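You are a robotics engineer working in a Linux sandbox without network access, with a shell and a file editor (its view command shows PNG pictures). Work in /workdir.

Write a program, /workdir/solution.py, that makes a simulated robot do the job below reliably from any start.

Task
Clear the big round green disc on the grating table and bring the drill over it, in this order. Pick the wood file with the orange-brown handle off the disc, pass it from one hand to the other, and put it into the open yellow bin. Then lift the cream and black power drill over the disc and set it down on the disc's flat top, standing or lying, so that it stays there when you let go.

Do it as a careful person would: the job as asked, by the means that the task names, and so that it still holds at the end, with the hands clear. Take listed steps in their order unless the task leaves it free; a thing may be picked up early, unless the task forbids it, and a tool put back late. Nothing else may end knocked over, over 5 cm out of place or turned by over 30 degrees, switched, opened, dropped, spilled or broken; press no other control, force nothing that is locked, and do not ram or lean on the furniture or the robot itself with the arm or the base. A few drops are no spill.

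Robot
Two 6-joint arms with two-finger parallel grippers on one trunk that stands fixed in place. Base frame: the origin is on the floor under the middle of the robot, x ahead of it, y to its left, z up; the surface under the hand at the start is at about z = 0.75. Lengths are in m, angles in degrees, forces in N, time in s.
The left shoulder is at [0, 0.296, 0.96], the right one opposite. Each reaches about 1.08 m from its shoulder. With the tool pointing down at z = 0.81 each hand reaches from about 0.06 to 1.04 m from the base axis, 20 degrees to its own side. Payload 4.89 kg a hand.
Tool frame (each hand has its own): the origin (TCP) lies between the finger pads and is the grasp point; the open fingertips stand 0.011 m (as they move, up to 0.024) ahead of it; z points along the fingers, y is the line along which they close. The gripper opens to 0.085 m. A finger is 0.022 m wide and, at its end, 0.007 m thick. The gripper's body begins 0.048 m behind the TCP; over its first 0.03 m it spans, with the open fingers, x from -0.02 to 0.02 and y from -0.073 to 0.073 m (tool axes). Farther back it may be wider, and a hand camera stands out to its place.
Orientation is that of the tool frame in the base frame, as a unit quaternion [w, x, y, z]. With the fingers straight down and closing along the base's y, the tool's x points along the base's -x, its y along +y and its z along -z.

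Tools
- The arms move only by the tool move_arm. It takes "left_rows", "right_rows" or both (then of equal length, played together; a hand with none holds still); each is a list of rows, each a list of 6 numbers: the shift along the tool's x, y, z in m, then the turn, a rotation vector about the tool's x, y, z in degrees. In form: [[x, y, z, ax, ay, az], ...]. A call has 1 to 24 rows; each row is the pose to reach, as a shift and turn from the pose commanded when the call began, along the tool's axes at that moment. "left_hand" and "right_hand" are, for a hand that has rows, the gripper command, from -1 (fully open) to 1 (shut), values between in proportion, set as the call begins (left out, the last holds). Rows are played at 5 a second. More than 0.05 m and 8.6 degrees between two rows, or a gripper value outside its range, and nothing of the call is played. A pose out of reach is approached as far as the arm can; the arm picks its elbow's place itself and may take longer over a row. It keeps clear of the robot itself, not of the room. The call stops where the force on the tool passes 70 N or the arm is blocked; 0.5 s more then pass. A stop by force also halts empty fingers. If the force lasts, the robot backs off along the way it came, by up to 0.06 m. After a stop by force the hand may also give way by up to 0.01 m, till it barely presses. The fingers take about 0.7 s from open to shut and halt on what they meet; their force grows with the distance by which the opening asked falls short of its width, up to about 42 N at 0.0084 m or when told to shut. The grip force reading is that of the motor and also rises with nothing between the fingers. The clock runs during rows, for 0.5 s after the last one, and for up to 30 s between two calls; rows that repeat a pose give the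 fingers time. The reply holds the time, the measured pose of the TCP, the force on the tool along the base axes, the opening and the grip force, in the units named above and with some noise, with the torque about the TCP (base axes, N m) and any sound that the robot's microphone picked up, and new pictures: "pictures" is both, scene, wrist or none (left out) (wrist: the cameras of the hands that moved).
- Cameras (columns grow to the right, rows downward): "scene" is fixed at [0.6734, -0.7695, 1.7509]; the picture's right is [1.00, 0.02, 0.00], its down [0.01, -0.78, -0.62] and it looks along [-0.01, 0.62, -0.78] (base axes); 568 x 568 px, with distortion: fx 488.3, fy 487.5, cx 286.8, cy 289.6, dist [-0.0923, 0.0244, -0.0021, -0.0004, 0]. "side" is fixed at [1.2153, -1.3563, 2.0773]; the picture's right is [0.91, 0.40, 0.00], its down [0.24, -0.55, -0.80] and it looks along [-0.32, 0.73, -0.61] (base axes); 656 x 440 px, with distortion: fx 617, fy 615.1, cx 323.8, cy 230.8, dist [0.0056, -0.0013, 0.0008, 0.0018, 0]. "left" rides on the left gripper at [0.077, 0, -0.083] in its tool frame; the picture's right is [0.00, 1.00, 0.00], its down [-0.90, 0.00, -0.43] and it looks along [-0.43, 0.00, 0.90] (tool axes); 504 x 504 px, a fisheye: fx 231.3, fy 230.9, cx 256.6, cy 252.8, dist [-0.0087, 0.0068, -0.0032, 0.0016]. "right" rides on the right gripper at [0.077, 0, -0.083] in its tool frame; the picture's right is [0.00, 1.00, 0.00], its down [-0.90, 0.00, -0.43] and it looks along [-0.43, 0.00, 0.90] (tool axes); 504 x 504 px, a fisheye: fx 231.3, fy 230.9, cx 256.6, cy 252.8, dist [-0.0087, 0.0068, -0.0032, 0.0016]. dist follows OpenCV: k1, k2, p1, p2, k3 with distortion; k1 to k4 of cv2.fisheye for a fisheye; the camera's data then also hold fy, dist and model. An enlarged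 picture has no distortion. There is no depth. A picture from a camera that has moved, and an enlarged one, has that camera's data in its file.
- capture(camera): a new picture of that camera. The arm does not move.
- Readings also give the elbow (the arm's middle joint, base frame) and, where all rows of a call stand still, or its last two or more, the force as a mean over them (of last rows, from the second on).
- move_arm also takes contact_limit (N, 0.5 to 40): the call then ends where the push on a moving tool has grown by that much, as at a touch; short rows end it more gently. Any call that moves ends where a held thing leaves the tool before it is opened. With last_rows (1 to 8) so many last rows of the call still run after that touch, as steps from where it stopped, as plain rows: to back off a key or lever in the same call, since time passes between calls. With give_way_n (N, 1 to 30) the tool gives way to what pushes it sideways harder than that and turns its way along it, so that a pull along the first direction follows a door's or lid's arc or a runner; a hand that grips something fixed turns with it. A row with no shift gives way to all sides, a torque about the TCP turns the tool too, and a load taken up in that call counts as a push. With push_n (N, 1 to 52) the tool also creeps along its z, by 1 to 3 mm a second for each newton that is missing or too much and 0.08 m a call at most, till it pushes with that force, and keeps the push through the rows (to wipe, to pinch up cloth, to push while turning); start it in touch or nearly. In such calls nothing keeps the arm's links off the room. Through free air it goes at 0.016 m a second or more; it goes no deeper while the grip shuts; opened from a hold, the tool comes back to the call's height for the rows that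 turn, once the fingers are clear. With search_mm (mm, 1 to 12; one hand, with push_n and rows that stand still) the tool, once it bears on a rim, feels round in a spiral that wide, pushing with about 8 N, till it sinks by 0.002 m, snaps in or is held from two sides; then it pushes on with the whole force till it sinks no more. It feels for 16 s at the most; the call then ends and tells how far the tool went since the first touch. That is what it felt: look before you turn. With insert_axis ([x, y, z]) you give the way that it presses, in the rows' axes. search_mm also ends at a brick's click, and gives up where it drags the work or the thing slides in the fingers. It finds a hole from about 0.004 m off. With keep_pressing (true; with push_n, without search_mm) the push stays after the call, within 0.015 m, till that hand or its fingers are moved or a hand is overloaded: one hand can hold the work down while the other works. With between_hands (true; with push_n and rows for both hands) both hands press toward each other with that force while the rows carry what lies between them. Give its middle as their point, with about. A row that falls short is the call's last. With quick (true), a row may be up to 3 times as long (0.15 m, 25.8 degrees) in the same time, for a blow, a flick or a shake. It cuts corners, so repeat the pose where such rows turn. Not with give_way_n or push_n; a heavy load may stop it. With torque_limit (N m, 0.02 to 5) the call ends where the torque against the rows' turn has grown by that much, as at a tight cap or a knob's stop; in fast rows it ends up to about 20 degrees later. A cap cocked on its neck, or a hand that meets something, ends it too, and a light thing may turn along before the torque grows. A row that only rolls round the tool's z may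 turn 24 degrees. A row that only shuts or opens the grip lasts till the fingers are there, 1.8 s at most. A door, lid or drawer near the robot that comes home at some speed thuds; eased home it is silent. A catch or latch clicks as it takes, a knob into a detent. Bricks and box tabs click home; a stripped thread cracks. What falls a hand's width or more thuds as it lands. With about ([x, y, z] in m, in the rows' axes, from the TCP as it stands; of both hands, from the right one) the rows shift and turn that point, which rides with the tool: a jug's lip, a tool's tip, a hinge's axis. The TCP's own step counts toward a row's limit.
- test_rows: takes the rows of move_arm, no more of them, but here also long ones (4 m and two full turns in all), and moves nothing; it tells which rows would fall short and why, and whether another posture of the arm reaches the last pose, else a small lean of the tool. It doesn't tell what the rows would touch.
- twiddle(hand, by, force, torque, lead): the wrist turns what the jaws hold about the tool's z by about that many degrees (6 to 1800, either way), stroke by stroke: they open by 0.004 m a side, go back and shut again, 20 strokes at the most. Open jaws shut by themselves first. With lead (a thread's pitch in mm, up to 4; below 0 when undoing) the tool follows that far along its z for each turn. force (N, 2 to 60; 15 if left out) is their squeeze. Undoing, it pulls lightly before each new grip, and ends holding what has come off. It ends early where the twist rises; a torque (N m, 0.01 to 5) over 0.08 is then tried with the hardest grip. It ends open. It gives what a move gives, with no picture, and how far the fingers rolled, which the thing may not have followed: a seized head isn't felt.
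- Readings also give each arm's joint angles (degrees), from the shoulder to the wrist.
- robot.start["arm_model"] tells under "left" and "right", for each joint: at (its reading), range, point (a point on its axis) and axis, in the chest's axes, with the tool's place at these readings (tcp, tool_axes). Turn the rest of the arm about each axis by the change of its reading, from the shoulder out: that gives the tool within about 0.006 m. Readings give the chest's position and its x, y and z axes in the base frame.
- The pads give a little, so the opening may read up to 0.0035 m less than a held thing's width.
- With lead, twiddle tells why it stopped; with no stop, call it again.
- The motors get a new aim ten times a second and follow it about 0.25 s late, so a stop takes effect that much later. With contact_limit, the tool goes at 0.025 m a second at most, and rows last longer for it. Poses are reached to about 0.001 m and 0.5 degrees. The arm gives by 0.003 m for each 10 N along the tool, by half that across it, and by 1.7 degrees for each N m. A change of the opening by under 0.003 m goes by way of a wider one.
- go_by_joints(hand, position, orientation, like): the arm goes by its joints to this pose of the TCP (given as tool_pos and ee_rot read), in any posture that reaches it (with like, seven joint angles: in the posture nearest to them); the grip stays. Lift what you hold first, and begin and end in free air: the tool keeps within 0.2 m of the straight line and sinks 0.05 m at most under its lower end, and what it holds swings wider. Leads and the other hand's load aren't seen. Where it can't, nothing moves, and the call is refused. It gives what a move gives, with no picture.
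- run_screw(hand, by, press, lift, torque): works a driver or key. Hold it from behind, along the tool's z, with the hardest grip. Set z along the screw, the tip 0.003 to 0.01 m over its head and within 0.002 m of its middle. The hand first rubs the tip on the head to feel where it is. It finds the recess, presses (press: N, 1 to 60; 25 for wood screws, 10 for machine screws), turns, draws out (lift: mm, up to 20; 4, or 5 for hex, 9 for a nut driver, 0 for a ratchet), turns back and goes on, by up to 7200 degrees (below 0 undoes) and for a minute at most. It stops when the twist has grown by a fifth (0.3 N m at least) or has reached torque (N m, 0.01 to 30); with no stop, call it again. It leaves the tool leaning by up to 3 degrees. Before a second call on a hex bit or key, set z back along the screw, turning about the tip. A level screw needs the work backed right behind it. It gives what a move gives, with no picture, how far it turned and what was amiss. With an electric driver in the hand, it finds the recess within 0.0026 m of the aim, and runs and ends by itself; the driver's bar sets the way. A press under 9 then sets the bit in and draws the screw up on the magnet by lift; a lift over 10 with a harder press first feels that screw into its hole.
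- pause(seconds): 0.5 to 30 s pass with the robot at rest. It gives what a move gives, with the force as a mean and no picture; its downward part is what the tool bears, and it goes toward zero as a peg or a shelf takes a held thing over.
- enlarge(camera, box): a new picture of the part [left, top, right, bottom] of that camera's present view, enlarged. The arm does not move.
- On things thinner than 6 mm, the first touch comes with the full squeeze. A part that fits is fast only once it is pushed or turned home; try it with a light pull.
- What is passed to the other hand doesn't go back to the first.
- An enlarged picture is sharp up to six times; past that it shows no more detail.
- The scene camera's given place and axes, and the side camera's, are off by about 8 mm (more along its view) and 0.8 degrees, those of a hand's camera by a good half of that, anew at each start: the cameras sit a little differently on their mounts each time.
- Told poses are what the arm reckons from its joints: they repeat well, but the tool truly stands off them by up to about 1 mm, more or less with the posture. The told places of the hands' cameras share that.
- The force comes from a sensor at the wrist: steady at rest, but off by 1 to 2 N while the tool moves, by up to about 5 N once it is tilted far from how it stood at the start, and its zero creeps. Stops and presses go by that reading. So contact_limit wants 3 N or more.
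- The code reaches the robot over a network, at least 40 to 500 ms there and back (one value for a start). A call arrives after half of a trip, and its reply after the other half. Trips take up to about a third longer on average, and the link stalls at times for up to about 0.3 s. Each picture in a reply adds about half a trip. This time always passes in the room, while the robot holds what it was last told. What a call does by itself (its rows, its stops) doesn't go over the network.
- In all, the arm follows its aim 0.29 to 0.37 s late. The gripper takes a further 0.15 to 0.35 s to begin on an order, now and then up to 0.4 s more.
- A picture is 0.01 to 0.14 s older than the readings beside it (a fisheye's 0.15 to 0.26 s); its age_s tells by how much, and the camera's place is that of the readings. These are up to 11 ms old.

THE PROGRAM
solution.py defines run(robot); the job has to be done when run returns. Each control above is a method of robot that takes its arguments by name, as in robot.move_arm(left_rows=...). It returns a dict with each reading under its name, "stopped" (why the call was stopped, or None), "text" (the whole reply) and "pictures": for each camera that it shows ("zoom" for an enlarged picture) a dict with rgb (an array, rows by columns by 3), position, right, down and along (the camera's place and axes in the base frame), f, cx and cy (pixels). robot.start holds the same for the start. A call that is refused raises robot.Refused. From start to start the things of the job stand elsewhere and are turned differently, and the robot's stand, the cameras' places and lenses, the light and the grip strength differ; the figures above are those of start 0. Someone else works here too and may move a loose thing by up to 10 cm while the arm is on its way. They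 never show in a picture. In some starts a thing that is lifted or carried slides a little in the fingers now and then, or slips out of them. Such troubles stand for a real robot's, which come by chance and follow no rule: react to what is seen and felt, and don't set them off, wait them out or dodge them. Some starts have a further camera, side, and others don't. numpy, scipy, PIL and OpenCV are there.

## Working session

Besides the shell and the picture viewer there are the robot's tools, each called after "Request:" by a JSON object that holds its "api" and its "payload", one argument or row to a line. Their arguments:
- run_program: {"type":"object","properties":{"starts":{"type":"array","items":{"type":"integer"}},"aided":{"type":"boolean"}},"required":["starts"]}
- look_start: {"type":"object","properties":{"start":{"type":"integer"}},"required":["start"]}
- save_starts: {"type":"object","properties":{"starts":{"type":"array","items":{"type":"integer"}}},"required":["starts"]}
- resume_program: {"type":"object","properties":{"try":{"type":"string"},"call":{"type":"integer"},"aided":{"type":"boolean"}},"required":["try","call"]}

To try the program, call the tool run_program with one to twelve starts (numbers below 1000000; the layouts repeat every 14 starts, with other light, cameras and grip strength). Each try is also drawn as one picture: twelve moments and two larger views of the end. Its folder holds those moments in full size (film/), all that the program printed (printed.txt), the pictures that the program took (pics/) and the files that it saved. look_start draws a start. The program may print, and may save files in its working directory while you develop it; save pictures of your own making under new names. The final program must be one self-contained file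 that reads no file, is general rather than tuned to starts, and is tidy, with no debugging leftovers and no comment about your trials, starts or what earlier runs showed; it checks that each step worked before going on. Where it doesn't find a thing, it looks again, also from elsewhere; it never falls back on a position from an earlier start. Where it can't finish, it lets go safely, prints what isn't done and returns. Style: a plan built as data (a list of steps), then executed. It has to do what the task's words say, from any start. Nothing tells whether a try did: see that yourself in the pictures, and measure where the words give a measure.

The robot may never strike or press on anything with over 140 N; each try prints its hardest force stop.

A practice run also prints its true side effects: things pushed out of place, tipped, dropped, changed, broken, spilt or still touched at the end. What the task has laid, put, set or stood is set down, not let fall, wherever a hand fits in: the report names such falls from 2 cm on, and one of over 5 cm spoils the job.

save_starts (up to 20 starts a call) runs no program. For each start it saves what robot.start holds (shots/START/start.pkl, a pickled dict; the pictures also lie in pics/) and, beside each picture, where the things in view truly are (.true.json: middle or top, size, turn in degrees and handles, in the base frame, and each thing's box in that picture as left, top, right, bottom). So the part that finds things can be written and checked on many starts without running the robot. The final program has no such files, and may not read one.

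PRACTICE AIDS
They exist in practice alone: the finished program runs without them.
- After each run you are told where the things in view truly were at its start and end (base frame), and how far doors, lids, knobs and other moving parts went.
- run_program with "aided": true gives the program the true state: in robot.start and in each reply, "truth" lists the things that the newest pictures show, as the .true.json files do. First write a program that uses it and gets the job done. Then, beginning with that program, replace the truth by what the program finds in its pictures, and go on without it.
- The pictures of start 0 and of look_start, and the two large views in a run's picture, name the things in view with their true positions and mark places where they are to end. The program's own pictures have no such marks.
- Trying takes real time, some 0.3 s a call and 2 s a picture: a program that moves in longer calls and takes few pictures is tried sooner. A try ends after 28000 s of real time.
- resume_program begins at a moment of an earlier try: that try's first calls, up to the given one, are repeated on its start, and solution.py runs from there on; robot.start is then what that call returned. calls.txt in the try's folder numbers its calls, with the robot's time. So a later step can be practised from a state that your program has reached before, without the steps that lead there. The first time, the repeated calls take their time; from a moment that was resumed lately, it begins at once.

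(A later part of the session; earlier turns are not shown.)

Request:
{"api": "run_program", "payload": {
  "starts": [56,57,58,60,61,64,65,66],
  "aided": true
}}

```text
start 56: the program ran to its end; ended at 294 s after 120 calls; force stops 0; side effects: none; picture: runs/017_start56/film.png
truly, at the start (base frame, m): wood file middle [0.855, -0.33, 1.012], turned 89.0 degrees; parts bin middle [0.598, 0.239, 0.812], turned -24.0 degrees; power drill middle [0.888, 0.058, 0.888], turned 180.0 degrees; green disc top top [0.714, -0.406, 0.997], turned 0.0 degrees
truly, at the end (base frame, m): wood file middle [0.599, 0.24, 0.767], turned 93.0 degrees; parts bin middle [0.598, 0.239, 0.812], turned -24.0 degrees; power drill middle [0.726, -0.417, 1.136], turned 143.0 degrees; green disc top top [0.714, -0.406, 0.997], turned 0.0 degrees; drill chuck middle [0.626, -0.342, 1.195], turned to -0.0 degrees (shut 0.0, open 360.0); drill torque collar middle [0.656, -0.365, 1.195], turned to 240.0 degrees (shut 0.0, open 240.0); drill speed switch middle [0.713, -0.407, 1.229], slid to 0.0 (shut 0.0, open 0.012); drill trigger middle [0.701, -0.398, 1.145], slid to -0.0 (shut 0.0, open 0.009); drill direction switch middle [0.715, -0.415, 1.163], slid to 0.005 (shut -0.005, open 0.005); battery release button middle [0.664, -0.37, 1.034], turned to -0.0 degrees (shut 0.0, open 12.0); drill battery middle [0.711, -0.406, 1.023], turned 143.0 degrees
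truly, parts that move: drill chuck turns from 0 (shut) to 360 (open) degrees: 0 at the start, 0 to 0 on the way, -0 at the end; drill torque collar turns from 0 (shut) to 240 (open) degrees: 240 at the start, 240 to 240 on the way, 240 at the end; drill speed switch slides from 0 (shut) to 12 (open) mm: 0 at the start, 0 to 0 on the way, 0 at the end; drill trigger slides from 0 (shut) to 9 (open) mm: -0 at the start, -0 to -0 on the way, -0 at the end; drill direction switch slides from -5 (shut) to 5 (open) mm: 5 at the start, 5 to 5 on the way, 5 at the end; battery release button turns from 0 (shut) to 12 (open) degrees: -0 at the start, -0 to -0 on the way, -0 at the end
[88] Setback in 'set the drill on the disc': the drill slipped out of the right hand
[118] Done: the file is in the bin and the drill is on the disc.

start 57: the program ran to its end; ended at 298 s after 123 calls; force stops 0; side effects: none; picture: runs/017_start57/film.png
truly, at the start (base frame, m): wood file middle [0.716, -0.386, 1.012], turned 123.0 degrees; parts bin middle [0.644, 0.217, 0.812], turned -179.0 degrees; power drill middle [0.938, 0.058, 0.888], turned 180.0 degrees; green disc top top [0.764, -0.406, 0.997], turned 0.0 degrees; drill chuck middle [0.813, 0.058, 0.948], turned to 0.0 degrees (shut 0.0, open 360.0)
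truly, at the end (base frame, m): wood file middle [0.643, 0.216, 0.767], turned -61.0 degrees; parts bin middle [0.644, 0.217, 0.812], turned -179.0 degrees; power drill middle [0.722, -0.435, 1.136], turned 94.0 degrees; green disc top top [0.764, -0.406, 0.997], turned 0.0 degrees; drill speed switch middle [0.721, -0.419, 1.229], slid to 0.0 (shut 0.0, open 0.012); drill direction switch middle [0.721, -0.425, 1.163], slid to 0.0 (shut -0.005, open 0.005); drill trigger middle [0.72, -0.403, 1.145], slid to -0.0 (shut 0.0, open 0.009); drill torque collar middle [0.716, -0.348, 1.195], turned to 240.0 degrees (shut 0.0, open 240.0); drill chuck middle [0.714, -0.31, 1.195], turned to 0.2 degrees (shut 0.0, open 360.0); drill battery middle [0.721, -0.417, 1.023], turned 94.0 degrees; battery release button middle [0.717, -0.357, 1.034], turned to -0.0 degrees (shut 0.0, open 12.0)
truly, parts that move: drill chuck turns from 0 (shut) to 360 (open) degrees: 0 at the start, 0 to 0.2 on the way, 0.2 at the end; drill torque collar turns from 0 (shut) to 240 (open) degrees: 240 at the start, 240 to 240 on the way, 240 at the end; drill speed switch slides from 0 (shut) to 12 (open) mm: 0 at the start, 0 to 0 on the way, 0 at the end; drill trigger slides from 0 (shut) to 9 (open) mm: -0 at the start, -0 to -0 on the way, -0 at the end; drill direction switch slides from -5 (shut) to 5 (open) mm: 5 at the start, -0.1 to 5 on the way, 0 at the end; battery release button turns from 0 (shut) to 12 (open) degrees: -0 at the start, -0 to -0 on the way, -0 at the end
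[91] Setback in 'set the drill on the disc': the drill slipped out of the right hand
[122] Done: the file is in the bin and the drill is on the disc.

start 58: the program ran to its end; ended at 419 s after 152 calls; force stops 0; side effects: parts bin was pushed out of place; picture: runs/017_start58/film.png
truly, at the start (base frame, m): wood file middle [0.575, -0.309, 1.012], turned 70.0 degrees; parts bin middle [0.578, 0.063, 0.812], turned 64.0 degrees; power drill middle [0.888, 0.058, 0.888], turned 180.0 degrees; green disc top top [0.714, -0.406, 0.997], turned 0.0 degrees
truly, at the end (base frame, m): wood file middle [0.524, 0.081, 0.768], turned 119.0 degrees; parts bin middle [0.522, 0.076, 0.812], turned 62.0 degrees; power drill middle [0.709, -0.375, 1.136], turned -98.0 degrees; green disc top top [0.714, -0.406, 0.997], turned 0.0 degrees; drill chuck middle [0.692, -0.498, 1.195], turned to 102011.2 degrees (shut 0.0, open 360.0); drill torque collar middle [0.697, -0.461, 1.195], turned to 234.2 degrees (shut 0.0, open 240.0); drill speed switch middle [0.707, -0.39, 1.229], slid to 0.0 (shut 0.0, open 0.012); drill trigger middle [0.704, -0.406, 1.145], slid to -0.0 (shut 0.0, open 0.009); drill direction switch middle [0.712, -0.385, 1.163], slid to 0.005 (shut -0.005, open 0.005); battery release button middle [0.698, -0.452, 1.034], turned to -0.0 degrees (shut 0.0, open 12.0); drill battery middle [0.706, -0.392, 1.023], turned -98.0 degrees
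truly, parts that move: drill chuck turns from 0 (shut) to 360 (open) degrees: 0 at the start, 0 to 102011 on the way, 102011 at the end; drill torque collar turns from 0 (shut) to 240 (open) degrees: 240 at the start, 234.2 to 240 on the way, 234.2 at the end; drill speed switch slides from 0 (shut) to 12 (open) mm: 0 at the start, 0 to 0 on the way, 0 at the end; drill trigger slides from 0 (shut) to 9 (open) mm: -0 at the start, -0 to 5.5 on the way, -0 at the end; drill direction switch slides from -5 (shut) to 5 (open) mm: 5 at the start, 5 to 5 on the way, 5 at the end; battery release button turns from 0 (shut) to 12 (open) degrees: -0 at the start, -0 to -0 on the way, -0 at the end
[89] Setback in 'set the drill on the disc': the drill slipped out of the right hand
[150] Done: the file is in the bin and the drill is on the disc.

start 60: the program ran to its end; ended at 325 s after 120 calls; force stops 0; side effects: none; picture: runs/017_start60/film.png
truly, at the start (base frame, m): wood file middle [0.638, -0.351, 1.012], turned 172.0 degrees; parts bin middle [0.564, 0.249, 0.812], turned -175.0 degrees; power drill middle [0.888, 0.058, 0.888], turned 180.0 degrees; green disc top top [0.714, -0.406, 0.997], turned 0.0 degrees; round green disc middle [0.715, -0.406, 0.888], turned 0.0 degrees; drill chuck middle [0.763, 0.058, 0.948], turned to 0.0 degrees (shut 0.0, open 360.0); drill torque collar middle [0.801, 0.058, 0.948], turned to 240.0 degrees (shut 0.0, open 240.0)
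truly, at the end (base frame, m): wood file middle [0.564, 0.248, 0.767], turned -112.0 degrees; parts bin middle [0.564, 0.249, 0.812], turned -175.0 degrees; power drill middle [0.735, -0.404, 1.136], turned 88.0 degrees; green disc top top [0.714, -0.406, 0.997], turned 0.0 degrees; drill speed switch middle [0.736, -0.388, 1.229], slid to 0.0 (shut 0.0, open 0.012); drill direction switch middle [0.731, -0.393, 1.163], slid to 0.005 (shut -0.005, open 0.005); drill trigger middle [0.737, -0.372, 1.145], slid to -0.0 (shut 0.0, open 0.009); drill torque collar middle [0.739, -0.317, 1.195], turned to 240.0 degrees (shut 0.0, open 240.0); drill chuck middle [0.741, -0.279, 1.195], turned to -0.0 degrees (shut 0.0, open 360.0); drill battery middle [0.736, -0.386, 1.023], turned 88.0 degrees; battery release button middle [0.739, -0.326, 1.034], turned to -0.0 degrees (shut 0.0, open 12.0)
truly, parts that move: drill chuck turns from 0 (shut) to 360 (open) degrees: 0 at the start, 0 to 0 on the way, -0 at the end; drill torque collar turns from 0 (shut) to 240 (open) degrees: 240 at the start, 240 to 240 on the way, 240 at the end; drill speed switch slides from 0 (shut) to 12 (open) mm: 0 at the start, 0 to 0 on the way, 0 at the end; drill trigger slides from 0 (shut) to 9 (open) mm: -0 at the start, -0 to -0 on the way, -0 at the end; drill direction switch slides from -5 (shut) to 5 (open) mm: 5 at the start, 5 to 5 on the way, 5 at the end; battery release button turns from 0 (shut) to 12 (open) degrees: -0 at the start, -0 to -0 on the way, -0 at the end
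[87] Setback in 'set the drill on the disc': the drill slipped out of the right hand
[119] Done: the file is in the bin and the drill is on the disc.

start 61: the program ran to its end; ended at 299 s after 121 calls; force stops 0; side effects: power drill was dropped, not set down; picture: runs/017_start61/film.png
truly, at the start (base frame, m): wood file middle [0.701, -0.372, 1.012], turned 141.0 degrees; parts bin middle [0.738, 0.128, 0.812], turned -16.0 degrees; power drill middle [0.938, 0.108, 0.888], turned 180.0 degrees; green disc top top [0.764, -0.356, 0.997], turned 0.0 degrees; drill chuck middle [0.813, 0.108, 0.948], turned to 0.0 degrees (shut 0.0, open 360.0)
truly, at the end (base frame, m): wood file middle [0.739, 0.129, 0.767], turned 47.0 degrees; parts bin middle [0.738, 0.128, 0.812], turned -16.0 degrees; power drill middle [1.143, -0.001, 0.783], turned 67.0 degrees; green disc top top [0.764, -0.356, 0.997], turned 0.0 degrees
truly, parts that move: drill chuck turns from 0 (shut) to 360 (open) degrees: 0 at the start, 0 to 0 on the way, 0 at the end; drill torque collar turns from 0 (shut) to 240 (open) degrees: 240 at the start, 240 to 240 on the way, 240 at the end; drill speed switch slides from 0 (shut) to 12 (open) mm: 0 at the start, 0 to 0 on the way, 0 at the end; drill trigger slides from 0 (shut) to 9 (open) mm: -0 at the start, -0 to -0 on the way, -0 at the end; drill direction switch slides from -5 (shut) to 5 (open) mm: 5 at the start, 5 to 5 on the way, 5 at the end; battery release button turns from 0 (shut) to 12 (open) degrees: -0 at the start, -0 to -0 on the way, -0 at the end
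[111] Setback in 'set the drill on the disc': the drill slipped out of the right hand
[116] Setback in 'set the drill on the disc': there is no way to move the drill
[116] Setback in 'set the drill on the disc': there is no way to move the drill
[116] Setback in 'set the drill on the disc': there is no way to move the drill
[116] Setback in 'set the drill on the disc': there is no way to move the drill
[116] Setback in 'set the drill on the disc': there is no way to move the drill
[119] Not done: set the drill on the disc; take the hands away

start 64: the program ran to its end; ended at 277 s after 112 calls; force stops 0; side effects: none; picture: runs/017_start64/film.png
truly, at the start (base frame, m): wood file middle [0.836, -0.489, 1.012], turned -159.0 degrees; parts bin middle [0.805, 0.214, 0.812], turned 120.0 degrees; power drill middle [0.938, 0.008, 0.888], turned 180.0 degrees; green disc top top [0.764, -0.456, 0.997], turned 0.0 degrees
truly, at the end (base frame, m): wood file middle [0.809, 0.212, 0.767], turned -118.0 degrees; parts bin middle [0.807, 0.215, 0.812], turned 120.0 degrees; power drill middle [0.765, -0.48, 1.136], turned 131.0 degrees; drill chuck middle [0.683, -0.386, 1.195], turned to 0.0 degrees (shut 0.0, open 360.0); drill torque collar middle [0.708, -0.415, 1.195], turned to 240.0 degrees (shut 0.0, open 240.0); drill speed switch middle [0.755, -0.468, 1.229], slid to 0.0 (shut 0.0, open 0.012); drill trigger middle [0.745, -0.456, 1.145], slid to -0.0 (shut 0.0, open 0.009); drill direction switch middle [0.755, -0.476, 1.163], slid to 0.005 (shut -0.005, open 0.005); battery release button middle [0.714, -0.421, 1.034], turned to -0.0 degrees (shut 0.0, open 12.0); drill battery middle [0.754, -0.466, 1.023], turned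 131.0 degrees
truly, parts that move: drill chuck turns from 0 (shut) to 360 (open) degrees: 0 at the start, 0 to 0 on the way, 0 at the end; drill torque collar turns from 0 (shut) to 240 (open) degrees: 240 at the start, 240 to 240 on the way, 240 at the end; drill speed switch slides from 0 (shut) to 12 (open) mm: 0 at the start, 0 to 0 on the way, 0 at the end; drill trigger slides from 0 (shut) to 9 (open) mm: -0 at the start, -0 to -0 on the way, -0 at the end; drill direction switch slides from -5 (shut) to 5 (open) mm: 5 at the start, 5 to 5 on the way, 5 at the end; battery release button turns from 0 (shut) to 12 (open) degrees: -0 at the start, -0 to -0 on the way, -0 at the end
[83] Setback in 'set the drill on the disc': the drill slipped out of the right hand
[111] Done: the file is in the bin and the drill is on the disc.

start 65: the program ran to its end; ended at 273 s after 117 calls; force stops 0; side effects: none; picture: runs/017_start65/film.png
truly, at the start (base frame, m): wood file middle [0.799, -0.48, 1.012], turned -3.0 degrees; parts bin middle [0.569, 0.338, 0.812], turned -86.0 degrees; power drill middle [0.888, 0.058, 0.888], turned 180.0 degrees; green disc top top [0.714, -0.406, 0.997], turned 0.0 degrees; drill chuck middle [0.763, 0.058, 0.948], turned to 0.0 degrees (shut 0.0, open 360.0)
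truly, at the end (base frame, m): wood file middle [0.573, 0.335, 0.767], turned 31.0 degrees; parts bin middle [0.569, 0.338, 0.812], turned -86.0 degrees; power drill middle [0.716, -0.42, 1.136], turned 131.0 degrees; drill chuck middle [0.634, -0.326, 1.195], turned to -0.0 degrees (shut 0.0, open 360.0); drill torque collar middle [0.659, -0.354, 1.195], turned to 240.0 degrees (shut 0.0, open 240.0); drill speed switch middle [0.705, -0.408, 1.229], slid to 0.0 (shut 0.0, open 0.012); drill direction switch middle [0.705, -0.416, 1.163], slid to 0.005 (shut -0.005, open 0.005); drill trigger middle [0.695, -0.396, 1.145], slid to -0.0 (shut 0.0, open 0.009); battery release button middle [0.665, -0.361, 1.034], turned to -0.0 degrees (shut 0.0, open 12.0); drill battery middle [0.704, -0.407, 1.023], turned 131.0 degrees
truly, parts that move: drill chuck turns from 0 (shut) to 360 (open) degrees: 0 at the start, 0 to 0 on the way, -0 at the end; drill torque collar turns from 0 (shut) to 240 (open) degrees: 240 at the start, 240 to 240 on the way, 240 at the end; drill speed switch slides from 0 (shut) to 12 (open) mm: 0 at the start, 0 to 0 on the way, 0 at the end; drill trigger slides from 0 (shut) to 9 (open) mm: -0 at the start, -0 to -0 on the way, -0 at the end; drill direction switch slides from -5 (shut) to 5 (open) mm: 5 at the start, 5 to 5 on the way, 5 at the end; battery release button turns from 0 (shut) to 12 (open) degrees: -0 at the start, -0 to -0 on the way, -0 at the end
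[87] Setback in 'set the drill on the disc': the drill slipped out of the right hand
[115] Done: the file is in the bin and the drill is on the disc.

start 66: the program ran to its end; ended at 341 s after 129 calls; force stops 0; side effects: none; picture: runs/017_start66/film.png
truly, at the start (base frame, m): wood file middle [0.614, -0.538, 1.011], turned -156.0 degrees; parts bin middle [0.519, 0.191, 0.812], turned -133.0 degrees; power drill middle [0.888, 0.058, 0.888], turned 180.0 degrees; green disc top top [0.714, -0.406, 0.997], turned 0.0 degrees; round green disc middle [0.715, -0.406, 0.888], turned 0.0 degrees
truly, at the end (base frame, m): wood file middle [0.537, 0.17, 0.817], turned -77.0 degrees; parts bin middle [0.519, 0.191, 0.812], turned -133.0 degrees; power drill middle [0.727, -0.421, 1.136], turned 141.0 degrees; green disc top top [0.714, -0.406, 0.997], turned 0.0 degrees; drill chuck middle [0.631, -0.342, 1.195], turned to -0.0 degrees (shut 0.0, open 360.0); drill torque collar middle [0.66, -0.366, 1.195], turned to 240.0 degrees (shut 0.0, open 240.0); drill speed switch middle [0.715, -0.411, 1.229], slid to 0.0 (shut 0.0, open 0.012); drill trigger middle [0.703, -0.402, 1.145], slid to -0.0 (shut 0.0, open 0.009); drill direction switch middle [0.717, -0.419, 1.163], slid to 0.005 (shut -0.005, open 0.005); battery release button middle [0.667, -0.372, 1.034], turned to -0.0 degrees (shut 0.0, open 12.0); drill battery middle [0.714, -0.41, 1.023], turned 141.0 degrees
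truly, parts that move: drill chuck turns from 0 (shut) to 360 (open) degrees: 0 at the start, 0 to 0 on the way, -0 at the end; drill torque collar turns from 0 (shut) to 240 (open) degrees: 240 at the start, 240 to 240 on the way, 240 at the end; drill speed switch slides from 0 (shut) to 12 (open) mm: 0 at the start, 0 to 0 on the way, 0 at the end; drill trigger slides from 0 (shut) to 9 (open) mm: -0 at the start, -0 to -0 on the way, -0 at the end; drill direction switch slides from -5 (shut) to 5 (open) mm: 5 at the start, 5 to 5 on the way, 5 at the end; battery release button turns from 0 (shut) to 12 (open) degrees: -0 at the start, -0 to -0 on the way, -0 at the end
[49] Setback in 'pick up the file': the file slipped out of the right hand
[81] Setback in 'put the file into the bin': the file slipped out of the left hand
[99] Setback in 'set the drill on the disc': the drill slipped out of the right hand
[128] Done: the file is in the bin and the drill is on the disc.
```

```bash
cd /workdir; ls; ls dev dev/parts; ls runs | tail -30; cat dev/mk.sh; cat dev/lg.sh
```

```text
dev
pics
runs
shots
solution.py
start0
dev:
a.txt
b.txt
c.txt
cam0.py
drop.py
ds.py
e1.py
e2.py
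e3.py
e4.py
e5.py
e6.py
ed.py
jt.py
k_bin.py
k_drill.py
k_shift.py
ld.py
lg.sh
lib0.py
ls.pkl
m.py
m1.png
m2.png
m3.png
m_015_start56.png
m_015_start58.png
m_a.txt
m_b.txt
meas.py
mk.sh
mock.py
mont.py
parts
parts_bak1
parts_bak2
parts_bak3
quiet.py
rig1.py
rp.py
sh.pkl
st0.pkl
st1.pkl
t1.py
t10.py
t11.py
t12.py
t13.py
t14.py
t15.py
t16.py
t17.py
t18.py
t19.py
t2.py
t20.py
t21.py
t22.py
t3.py
t30.py
t31.py
t32.py
t33.py
t34.py
t35.py
t4.py
t5.py
t6.py
t7.py
t8.py
t9.py
t_arm.py
tab.py
trailer.py
v.py
v45.pkl

dev/parts:
p0_head.py
p1_geometry.py
p2_arm.py
p3_view.py
p4_things.py
p5_find.py
p6_rig.py
p7_look.py
p8_job.py
012_start35
012_start36
012_start37
012_start38
012_start39
012_start41
013_start31
013_start36
014_start42
014_start45
014_start46
014_start49
014_start53
014_start55
015_start55
015_start56
015_start57
015_start58
015_start59
015_start62
015_start63
015_start69
017_start56
017_start57
017_start58
017_start60
017_start61
017_start64
017_start65
017_start66
#!/bin/bash
# mk.sh [final | extra-file...]
cd /workdir
if [ "$1" = final ]; then cat dev/parts/p*.py > solution.py; else cat dev/parts/p*.py dev/trailer.py "$@" > solution.py; fi
python3 -m pyflakes solution.py 2>/dev/null; python3 -c "compile(open('solution.py').read(),'s','exec')"
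#!/bin/bash
cut -c1-${W:-170} /workdir/runs/$1/log.txt | grep -v -E "likely|offset| ok "
```

```bash
cd /workdir; W=200 dev/lg.sh 017_start58 | head -120
```

```text
[0 0] STEP find the disc
[4 4] STEP check the cameras
[17 31] STEP find the bin, the file and the drill
[32 68]  two sides ['0.80', '0.81', '0.70', '0.72', '0.55', '0.59'] 1.00 [0.889, 0.0577, 0.75] [0.0, 0.0, -178.6]
[38 79]  found file [0.574, -0.312, 1.01] truth [0.575, -0.309, 1.012] 70.0 4 [0.995, 1.029]
[38 79] STEP pick up the file
[40 86]  recheck file agr 0.97 shown 1.00 moved 3.2 [0.5314, -0.4237, 1.011] [0.0, 0.4, 69.3]
[43 92]  recheck file agr 0.97 shown 0.94 moved 1.3 [0.5327, -0.4239, 1.011] [0.0, 0.4, 69.4]
[44 92]   >> ['stopped in row 6 (right hand): the force on the tool changed by as much as was asked; the '] [([-0.6, 0.4, 1.5], 0.0553)]
[46 98]  recheck file agr 0.96 shown 0.91 moved 0.9 [0.5327, -0.4248, 1.011] [0.0, 0.4, 69.4]
[48 103] STEP pass the file
[52 113]  hold right file agr 0.88 [-0.0499, 0.0, 0.008] [180.0, -1.0, -0.0] w 0.0293
[60 131]  hold left file agr 0.88 [0.1336, 0.0076, -0.004] [-90.3, -4.6, -175.9] w 0.0047
[60 131] STEP put the file into the bin
[65 148]  recheck bin agr 0.96 shown 0.30 moved 3.6 [0.5808, 0.0638, 0.75] [0.0, 0.0, 64.3]
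[65 148]  detector 0.83 moved 1.2
[67 152]  recheck bin agr 0.97 shown 0.42 moved 3.3 [0.5793, 0.0645, 0.75] [0.0, 0.0, 63.5]
[74 173]  recheck bin agr 0.97 shown 0.90 moved 1.1 [0.5791, 0.0649, 0.75] [0.0, 0.0, 63.8]
[75 173]  recheck file agr 0.86 shown 1.00 moved 10.3 [0.6472, -0.0364, 0.7699] [87.0, 0.0, 118.7]
[75 173] STEP set the drill on the disc
[81 195]  recheck drill agr 0.90 shown 1.00 moved 7.2 [0.8871, 0.0592, 0.75] [0.0, 0.0, 180.0]
[83 199]  recheck drill agr 0.87 shown 0.97 moved 7.2 [0.8873, 0.0594, 0.75] [0.0, 0.0, -178.1]
[85 202]  recheck drill agr 0.87 shown 0.88 moved 2.6 [0.888, 0.0595, 0.75] [0.0, 0.0, -177.4]
[87 209]   DROP drill [0.8259, 0.023, 0.969] [-0.2, -0.5, -178.4]
[87 209]   TILT -20
[88 209]   >> ['heard: thud, click'] [([0.5, 0.8, 1.3], 0.0848)]
[89 221] ## Setback in 'set the drill on the disc': the drill slipped out of the right hand
[89 221] STEP find the bin, the file and the drill
[94 235]  two sides ['0.43', '0.41', '0.40', '0.43', '0.29', '0.00'] 0.94 [0.559, 0.109, 0.75] [0.0, 0.0, -42.0]
[99 235]   >> ['heard: click'] [([0.2, 0.6, 0.7], 0.0848)]
[104 264]  two sides ['0.83', '0.83', '0.45', '0.49', '0.39', '0.38', '0.25', '0.00'] 0.96 [0.7167, 0.2091, 0.8105] [0.0, 53.7, -141.2]
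[104 264]  found drill [0.63, 0.139, 0.892] truth [0.628, 0.139, 0.895] -141.0 127 [0.779, 1.01]
[104 264] STEP set the drill on the disc
[106 275]  recheck drill agr 0.90 shown 0.97 moved 4.5 [0.7197, 0.2099, 0.8105] [0.0, 53.7, -142.1]
[108 279]  recheck drill agr 0.90 shown 0.93 moved 5.7 [0.7224, 0.2058, 0.8105] [0.0, 53.7, -143.6]
[110 282]  recheck drill agr 0.90 shown 0.95 moved 7.1 [0.7174, 0.2091, 0.8105] [0.0, 53.7, -141.9]
[117 312]   >> ['stopped in row 4 (left hand): the force on the tool changed by as much as was asked; the c'] [([0.5, -0.5, -12.1], 0.0585)]
[120 319]  hold left drill agr 0.81 [0.0378, 0.0, 0.2045] [180.0, -2.2, 180.0] w 0.0585
[122 323]   >> ['stopped in row 4 (left hand): the force on the tool changed by as much as was asked; the c'] [([0.6, 0.5, -13.4], 0.0585)]
[127 335]  recheck drill agr 0.91 shown 1.00 moved 19.0 [0.7667, 0.148, 0.75] [0.0, -0.0, -82.3]
[131 348]  recheck drill agr 0.84 shown 1.00 moved 1.2 [0.7665, 0.1469, 0.75] [0.0, -0.0, -82.2]
[133 353]  recheck drill agr 0.81 shown 0.97 moved 4.2 [0.7676, 0.1454, 0.75] [0.0, -0.0, -83.5]
[135 356]  recheck drill agr 0.68 shown 0.88 moved 16.5 [0.7696, 0.1464, 0.75] [0.0, -0.0, -88.3]
[140 384]   >> ['stopped in row 6 (right hand): the force on the tool changed by as much as was asked; the '] [([-0.4, 2.6, -13.5], 0.0585)]
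[143 394]  hold right drill agr 0.74 [-0.043, -0.0, 0.2038] [-180.0, 23.6, -180.0] w 0.0585
[147 404]  recheck drill agr 0.85 shown 1.00 moved 5.5 [0.7101, -0.3746, 0.997] [0.0, 0.0, -99.3]
[147 404] STEP take the hands away
[150 419] ## Done: the file is in the bin and the drill is on the disc.
```

```bash
cd /workdir; wc -l dev/parts/*; cat dev/parts/p0_head.py dev/parts/p1_geometry.py dev/parts/p2_arm.py
```

```text
   17 dev/parts/p0_head.py
  138 dev/parts/p1_geometry.py
   99 dev/parts/p2_arm.py
  125 dev/parts/p3_view.py
  130 dev/parts/p4_things.py
  187 dev/parts/p5_find.py
  293 dev/parts/p6_rig.py
  215 dev/parts/p7_look.py
  445 dev/parts/p8_job.py
 1649 total
"""Pass the wood file from hand to hand into the yellow bin, then set the drill on the disc.

Things are found by drawing their shapes into the hand cameras' pictures and moving the drawings
until they agree. Every move is checked beforehand for reach and clearance. PLAN, at the end,
lists the steps; the first one that isn't done is always the next to be carried out.
"""
import copy
import math
from collections import Counter, namedtuple
from itertools import chain, islice, product

import cv2
import numpy as np
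from scipy.optimize import minimize
from scipy.spatial.distance import cdist
from scipy.spatial.transform import Rotation, Slerp

# ---------------------------------------------------------------- geometry

X, Y, UP = np.eye(3)
inverse = np.linalg.inv


def unit(v):
    v = np.asarray(v, float)
    return v / (np.linalg.norm(v, axis=-1, keepdims=True) + 1e-12)


def ramp(values, low, high):
    return np.clip((values - low) / (high - low), 0, 1)


def frame(origin, x=X, z=UP):
    """A 4x4 pose with its z axis along z and its x axis as near to x as can be."""
    z = unit(z)
    x = unit(np.asarray(x, float) - z * np.dot(x, z))
    pose = np.eye(4)
    pose[:3] = np.column_stack([x, np.cross(z, x), z, origin])
    return pose


def shift(*vector):
    pose = np.eye(4)
    pose[:3, 3] = vector
    return pose


def turn(axis, degrees):
    pose = np.eye(4)
    pose[:3, :3] = cv2.Rodrigues(unit(axis) * math.radians(degrees))[0]
    return pose


def about(point, rotation):
    return shift(*point) @ rotation @ shift(*-np.asarray(point))


def tilt_between(a, b):
    """Axis and angle (degrees) of the shortest turn from one direction to another."""
    normal = np.cross(a, b)
    return normal, math.degrees(math.atan2(np.linalg.norm(normal), np.dot(a, b)))


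def raised(pose, height):
    return shift(0, 0, height) @ pose


def backed(pose, distance):
    """The tool pose drawn back along its own fingers."""
    return pose @ shift(0, 0, -distance)


def carry(pose, points):
    return np.asarray(points, float) @ pose[:3, :3].T + pose[:3, 3]


def gap(a, b):
    """Distance (m) and angle (degrees) between two poses."""
    cosine = (np.trace(a[:3, :3].T @ b[:3, :3]) - 1) / 2
    return np.linalg.norm(a[:3, 3] - b[:3, 3]), math.degrees(math.acos(np.clip(cosine, -1, 1)))


def sweep(a, b, long_way=False):
    """Closely spaced poses from a to b: a straight line, a tilt, and a roll about z."""
    axis, tilt = tilt_between(a[:3, 2], b[:3, 2])
    rest = inverse(turn(axis, tilt) @ a) @ b
    roll = math.degrees(math.atan2(rest[1, 0], rest[0, 0]))
    if long_way:
        roll -= math.copysign(360, roll)
    count = 2 + int(max(gap(a, b)[0] / 0.02, math.hypot(roll, tilt) / 6))
    t = np.linspace(0, 1, count)[:, None]
    poses = np.tile(np.eye(4), (count, 1, 1))
    poses[:, :3, :3] = (Rotation.from_rotvec(t * unit(axis) * tilt, degrees=True).as_matrix() @ a[:3, :3]
                        @ Rotation.from_rotvec(t * UP * roll, degrees=True).as_matrix())
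    poses[:, :3, 3] = (1 - t) * a[:3, 3] + t * b[:3, 3]
    return poses


def thread(keys):
    """One path through all of these poses."""
    return np.concatenate([[keys[0]], *(sweep(a, b)[1:] for a, b in zip(keys, keys[1:]))])


def beads(a, b, radius, count):
    """Spheres (x, y, z, r) strung from a to b."""
    return np.linspace([*a, radius], [*b, radius], count)


def placed(pose, spheres):
    """Spheres taken along by one pose or by each of many."""
    centres = spheres[:, :3] @ np.swapaxes(pose[..., :3, :3], -1, -2) + pose[..., None, :3, 3]
    return np.concatenate([centres, np.broadcast_to(spheres[:, 3:], centres[..., :1].shape)], -1)


def sphere_distance(points, spheres):
    distances = cdist(points.reshape(-1, 3), spheres[:, :3]) - spheres[:, 3]
    return distances.min(1).reshape(points.shape[:-1])


def box_distance(points, boxes):
    """Distance of each point to the nearest of some boxes, given by their low and high corners."""
    d = np.maximum(boxes[:, 0] - points[..., None, :], points[..., None, :] - boxes[:, 1])
    return (np.linalg.norm(np.maximum(d, 0), axis=-1) + np.minimum(d.max(-1), 0)).min(-1)


def box_depth(eye, rays, boxes):
    """How far each ray from the eye runs before it meets one of the boxes."""
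    crossings = (boxes - eye) / (rays[..., None, None, :] + 1e-12)
    enter, leave = crossings.min(-2).max(-1), crossings.max(-2).min(-1)
    return np.where((0 < enter) & (enter < leave), enter, np.inf).min(-1)


def nearest_best(cost, count, stride, start=None, tolerance=0.02):
    """The local minimum of a cost over so many numbers."""
    start = np.zeros(count) if start is None else start
    simplex = start + np.vstack([np.zeros(count), np.eye(count) * stride])
    options = {"initial_simplex": simplex, "xatol": tolerance, "fatol": 1e9, "maxfev": 60 * count}
    return minimize(cost, start, method="Nelder-Mead", options=options).x


def relaxed(path, cost):
    """The path bent smoothly between its ends so as to lower a cost."""
    waves = np.sin(np.linspace(0, math.pi, len(path))[:, None] * np.arange(1, 7))

    def bent(sizes):
        poses = path.copy()
        poses[:, :3, 3] += waves @ sizes.reshape(-1, 3) * 0.02
        return poses

    def total(sizes):
        return cost(bent(sizes)) + (np.diff(bent(sizes)[:, :3, 3] / 0.02, axis=0) ** 2).sum()

    return bent(minimize(total, np.zeros(3 * waves.shape[1]), method="L-BFGS-B", options={"maxiter": 25}).x)


# ---------------------------------------------------------------- the robot's shape and reach

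def finger_state(opening):
    """Angle of the finger linkage and the fingertips' lead over the TCP at this opening."""
    angle = np.interp(opening, (0.0, 0.029, 0.06, 0.085), (0.8, 0.55, 0.27, 0.0))
    return angle, 0.011 + 0.0375 * math.sin(angle) + 0.043 * (math.cos(angle) - 1)


def hand_spheres(opening, pads=True):
    """The gripper with its camera, as spheres in the tool frame."""
    angle, tip = finger_state(opening)
    knuckle_y = 0.0306 + 0.0315 * math.cos(angle) + 0.0038 * math.sin(angle)
    knuckle_z = -0.0835 + 0.0315 * math.sin(angle) - 0.0038 * math.cos(angle)
    parts = [beads((0, 0, -0.10), (0, 0, -0.20), 0.040, 5)]
    for side in (-1, 1):
        parts.append(beads((0.072, side * 0.008, -0.080), (0.096, side * 0.008, -0.088), 0.012, 3))
        parts.append(beads((0.088, side * 0.008, -0.076), (0.082, side * 0.008, -0.098), 0.012, 2))
        parts.append(beads((-0.046, side * 0.014, -0.082), (-0.046, side * 0.014, -0.104), 0.009, 2))
        for x in (-0.008, 0.008):
            y = opening / 2
            parts.append(beads((x, side * knuckle_y, knuckle_z),
                               (x, side * (y + 0.025), tip - 0.052), 0.007, 4))
            if pads:
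                parts.append(beads((x, side * (y + 0.004), tip - 0.004),
                                   (x, side * (y + 0.008), tip - 0.036), 0.004, 4))
    return np.vstack(parts)


class Arm:
    """Closed-form posture of one arm (elbow up, wrist as at the start) for tool poses."""

    def __init__(self, model, chest):
        point = np.array(model["point"]) + chest
        self.axis = np.array(model["axis"])
        self.at, self.limits = np.array(model["at"]), np.array(model["range"])
        self.tool = np.array(model["tool_axes"])
        self.base, side = point[0], self.axis[1]
        ahead = np.cross(side, UP)
        tcp = np.array(model["tcp"]) + chest
        self.hand_length = (tcp - point[5]) @ self.tool[2]
        wrist = tcp - self.tool[2] * self.hand_length
        self.offset = (wrist - self.base) @ side
        link = unit(np.cross(self.tool[2], side))
        self.link = (wrist - point[4]) @ link
        self.upper, self.fore = (math.hypot((b - a) @ ahead, (b - a)[2])
                                 for a, b in ((point[1], point[3]), (point[3], point[4])))
        self.signs = np.array([self.axis[0][2], 1, 1, self.axis[4] @ side,
                               self.axis[5] @ link, self.axis[6] @ self.tool[2]]).round()
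        start = np.eye(4)
        start[:3] = np.column_stack([*self.tool, tcp])
        self.zero = self.at[[0, 1, 3, 4, 5, 6]] - self.signs * self._solve(start[None])[0][0]

    def _solve(self, poses):
        x, z = poses[:, :3, 0], poses[:, :3, 2]
        wrist = poses[:, :3, 3] - z * self.hand_length
        d = wrist - self.base
        pan = np.arctan2(d[:, 1], d[:, 0]) - np.arcsin(
            np.clip(self.offset / np.hypot(d[:, 0], d[:, 1]), -1, 1))
        ahead = np.column_stack([np.cos(pan), np.sin(pan), 0 * pan])
        side = np.cross(UP, ahead)
        link = unit(np.cross(z, side))
        bend = wrist - link * self.link
        out, up = ((bend - self.base) * ahead).sum(1), (bend - self.base)[:, 2]
        cosine = (out ** 2 + up ** 2 - self.upper ** 2 - self.fore ** 2) / (2 * self.upper * self.fore)
        elbow = np.arccos(np.clip(cosine, -1, 1)) - 3 * np.maximum(cosine - 1, 0)
        lift = np.arctan2(out, up) - np.arctan2(self.fore * np.sin(elbow),
                                                self.upper + self.fore * np.cos(elbow))
        pitch = np.arctan2(-link[:, 2], (link * ahead).sum(1)) - lift - elbow
        swing = np.arcsin(np.clip((z * side).sum(1), -1, 1))
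        roll = np.arctan2((np.cross(-link, x) * z).sum(1), -(link * x).sum(1))
        joint = self.base + self.upper * (ahead * np.sin(lift)[:, None] + UP * np.cos(lift)[:, None])
        inner = side * self.offset
        corners = [self.base + inner, joint + inner, joint, bend - inner, bend, wrist]
        return np.degrees(np.column_stack([pan, lift, elbow, pitch, swing, roll])), np.stack(corners, 1)

    def posture(self, poses):
        """Along a path: joint angles, ease and the links as spheres. The ease, in degrees, is the
        room left to the joints' limits and to postures in which the arm would swing round."""
        angles, corners = self._solve(poses)
        joints = self.zero + self.signs * angles
        joints[:, 5] = (joints[:, 5] + 180) % 360 - 180
        low, high = self.limits[[0, 1, 3, 4, 5, 6]].T
        ahead = corners[:, -1, 0] - self.base[0]
        ease = np.minimum.reduce([np.minimum(joints - low, high - joints).min(1),
                                  65 - np.abs(angles[:, 4]), 200 * (ahead - 0.22)])
        ease[1:][np.abs(np.diff(joints[:, 5])) > 150] = -90
        links = [np.linspace(corners[:, i], corners[:, i + 1], count, axis=1)
                 for i, count in enumerate((7, 2, 8, 3, 3))]
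        radii = np.repeat((0.062, 0.065, 0.05, 0.048, 0.048), (7, 2, 8, 3, 3))
        centres = np.concatenate(links, 1)
        return joints, ease, np.dstack([centres, np.broadcast_to(radii, centres.shape[:2])])

    def ease(self, poses):
        return self.posture(np.array(poses))[1].min()

    def links(self, pose):
        return self.posture(pose[None])[2][0]
```

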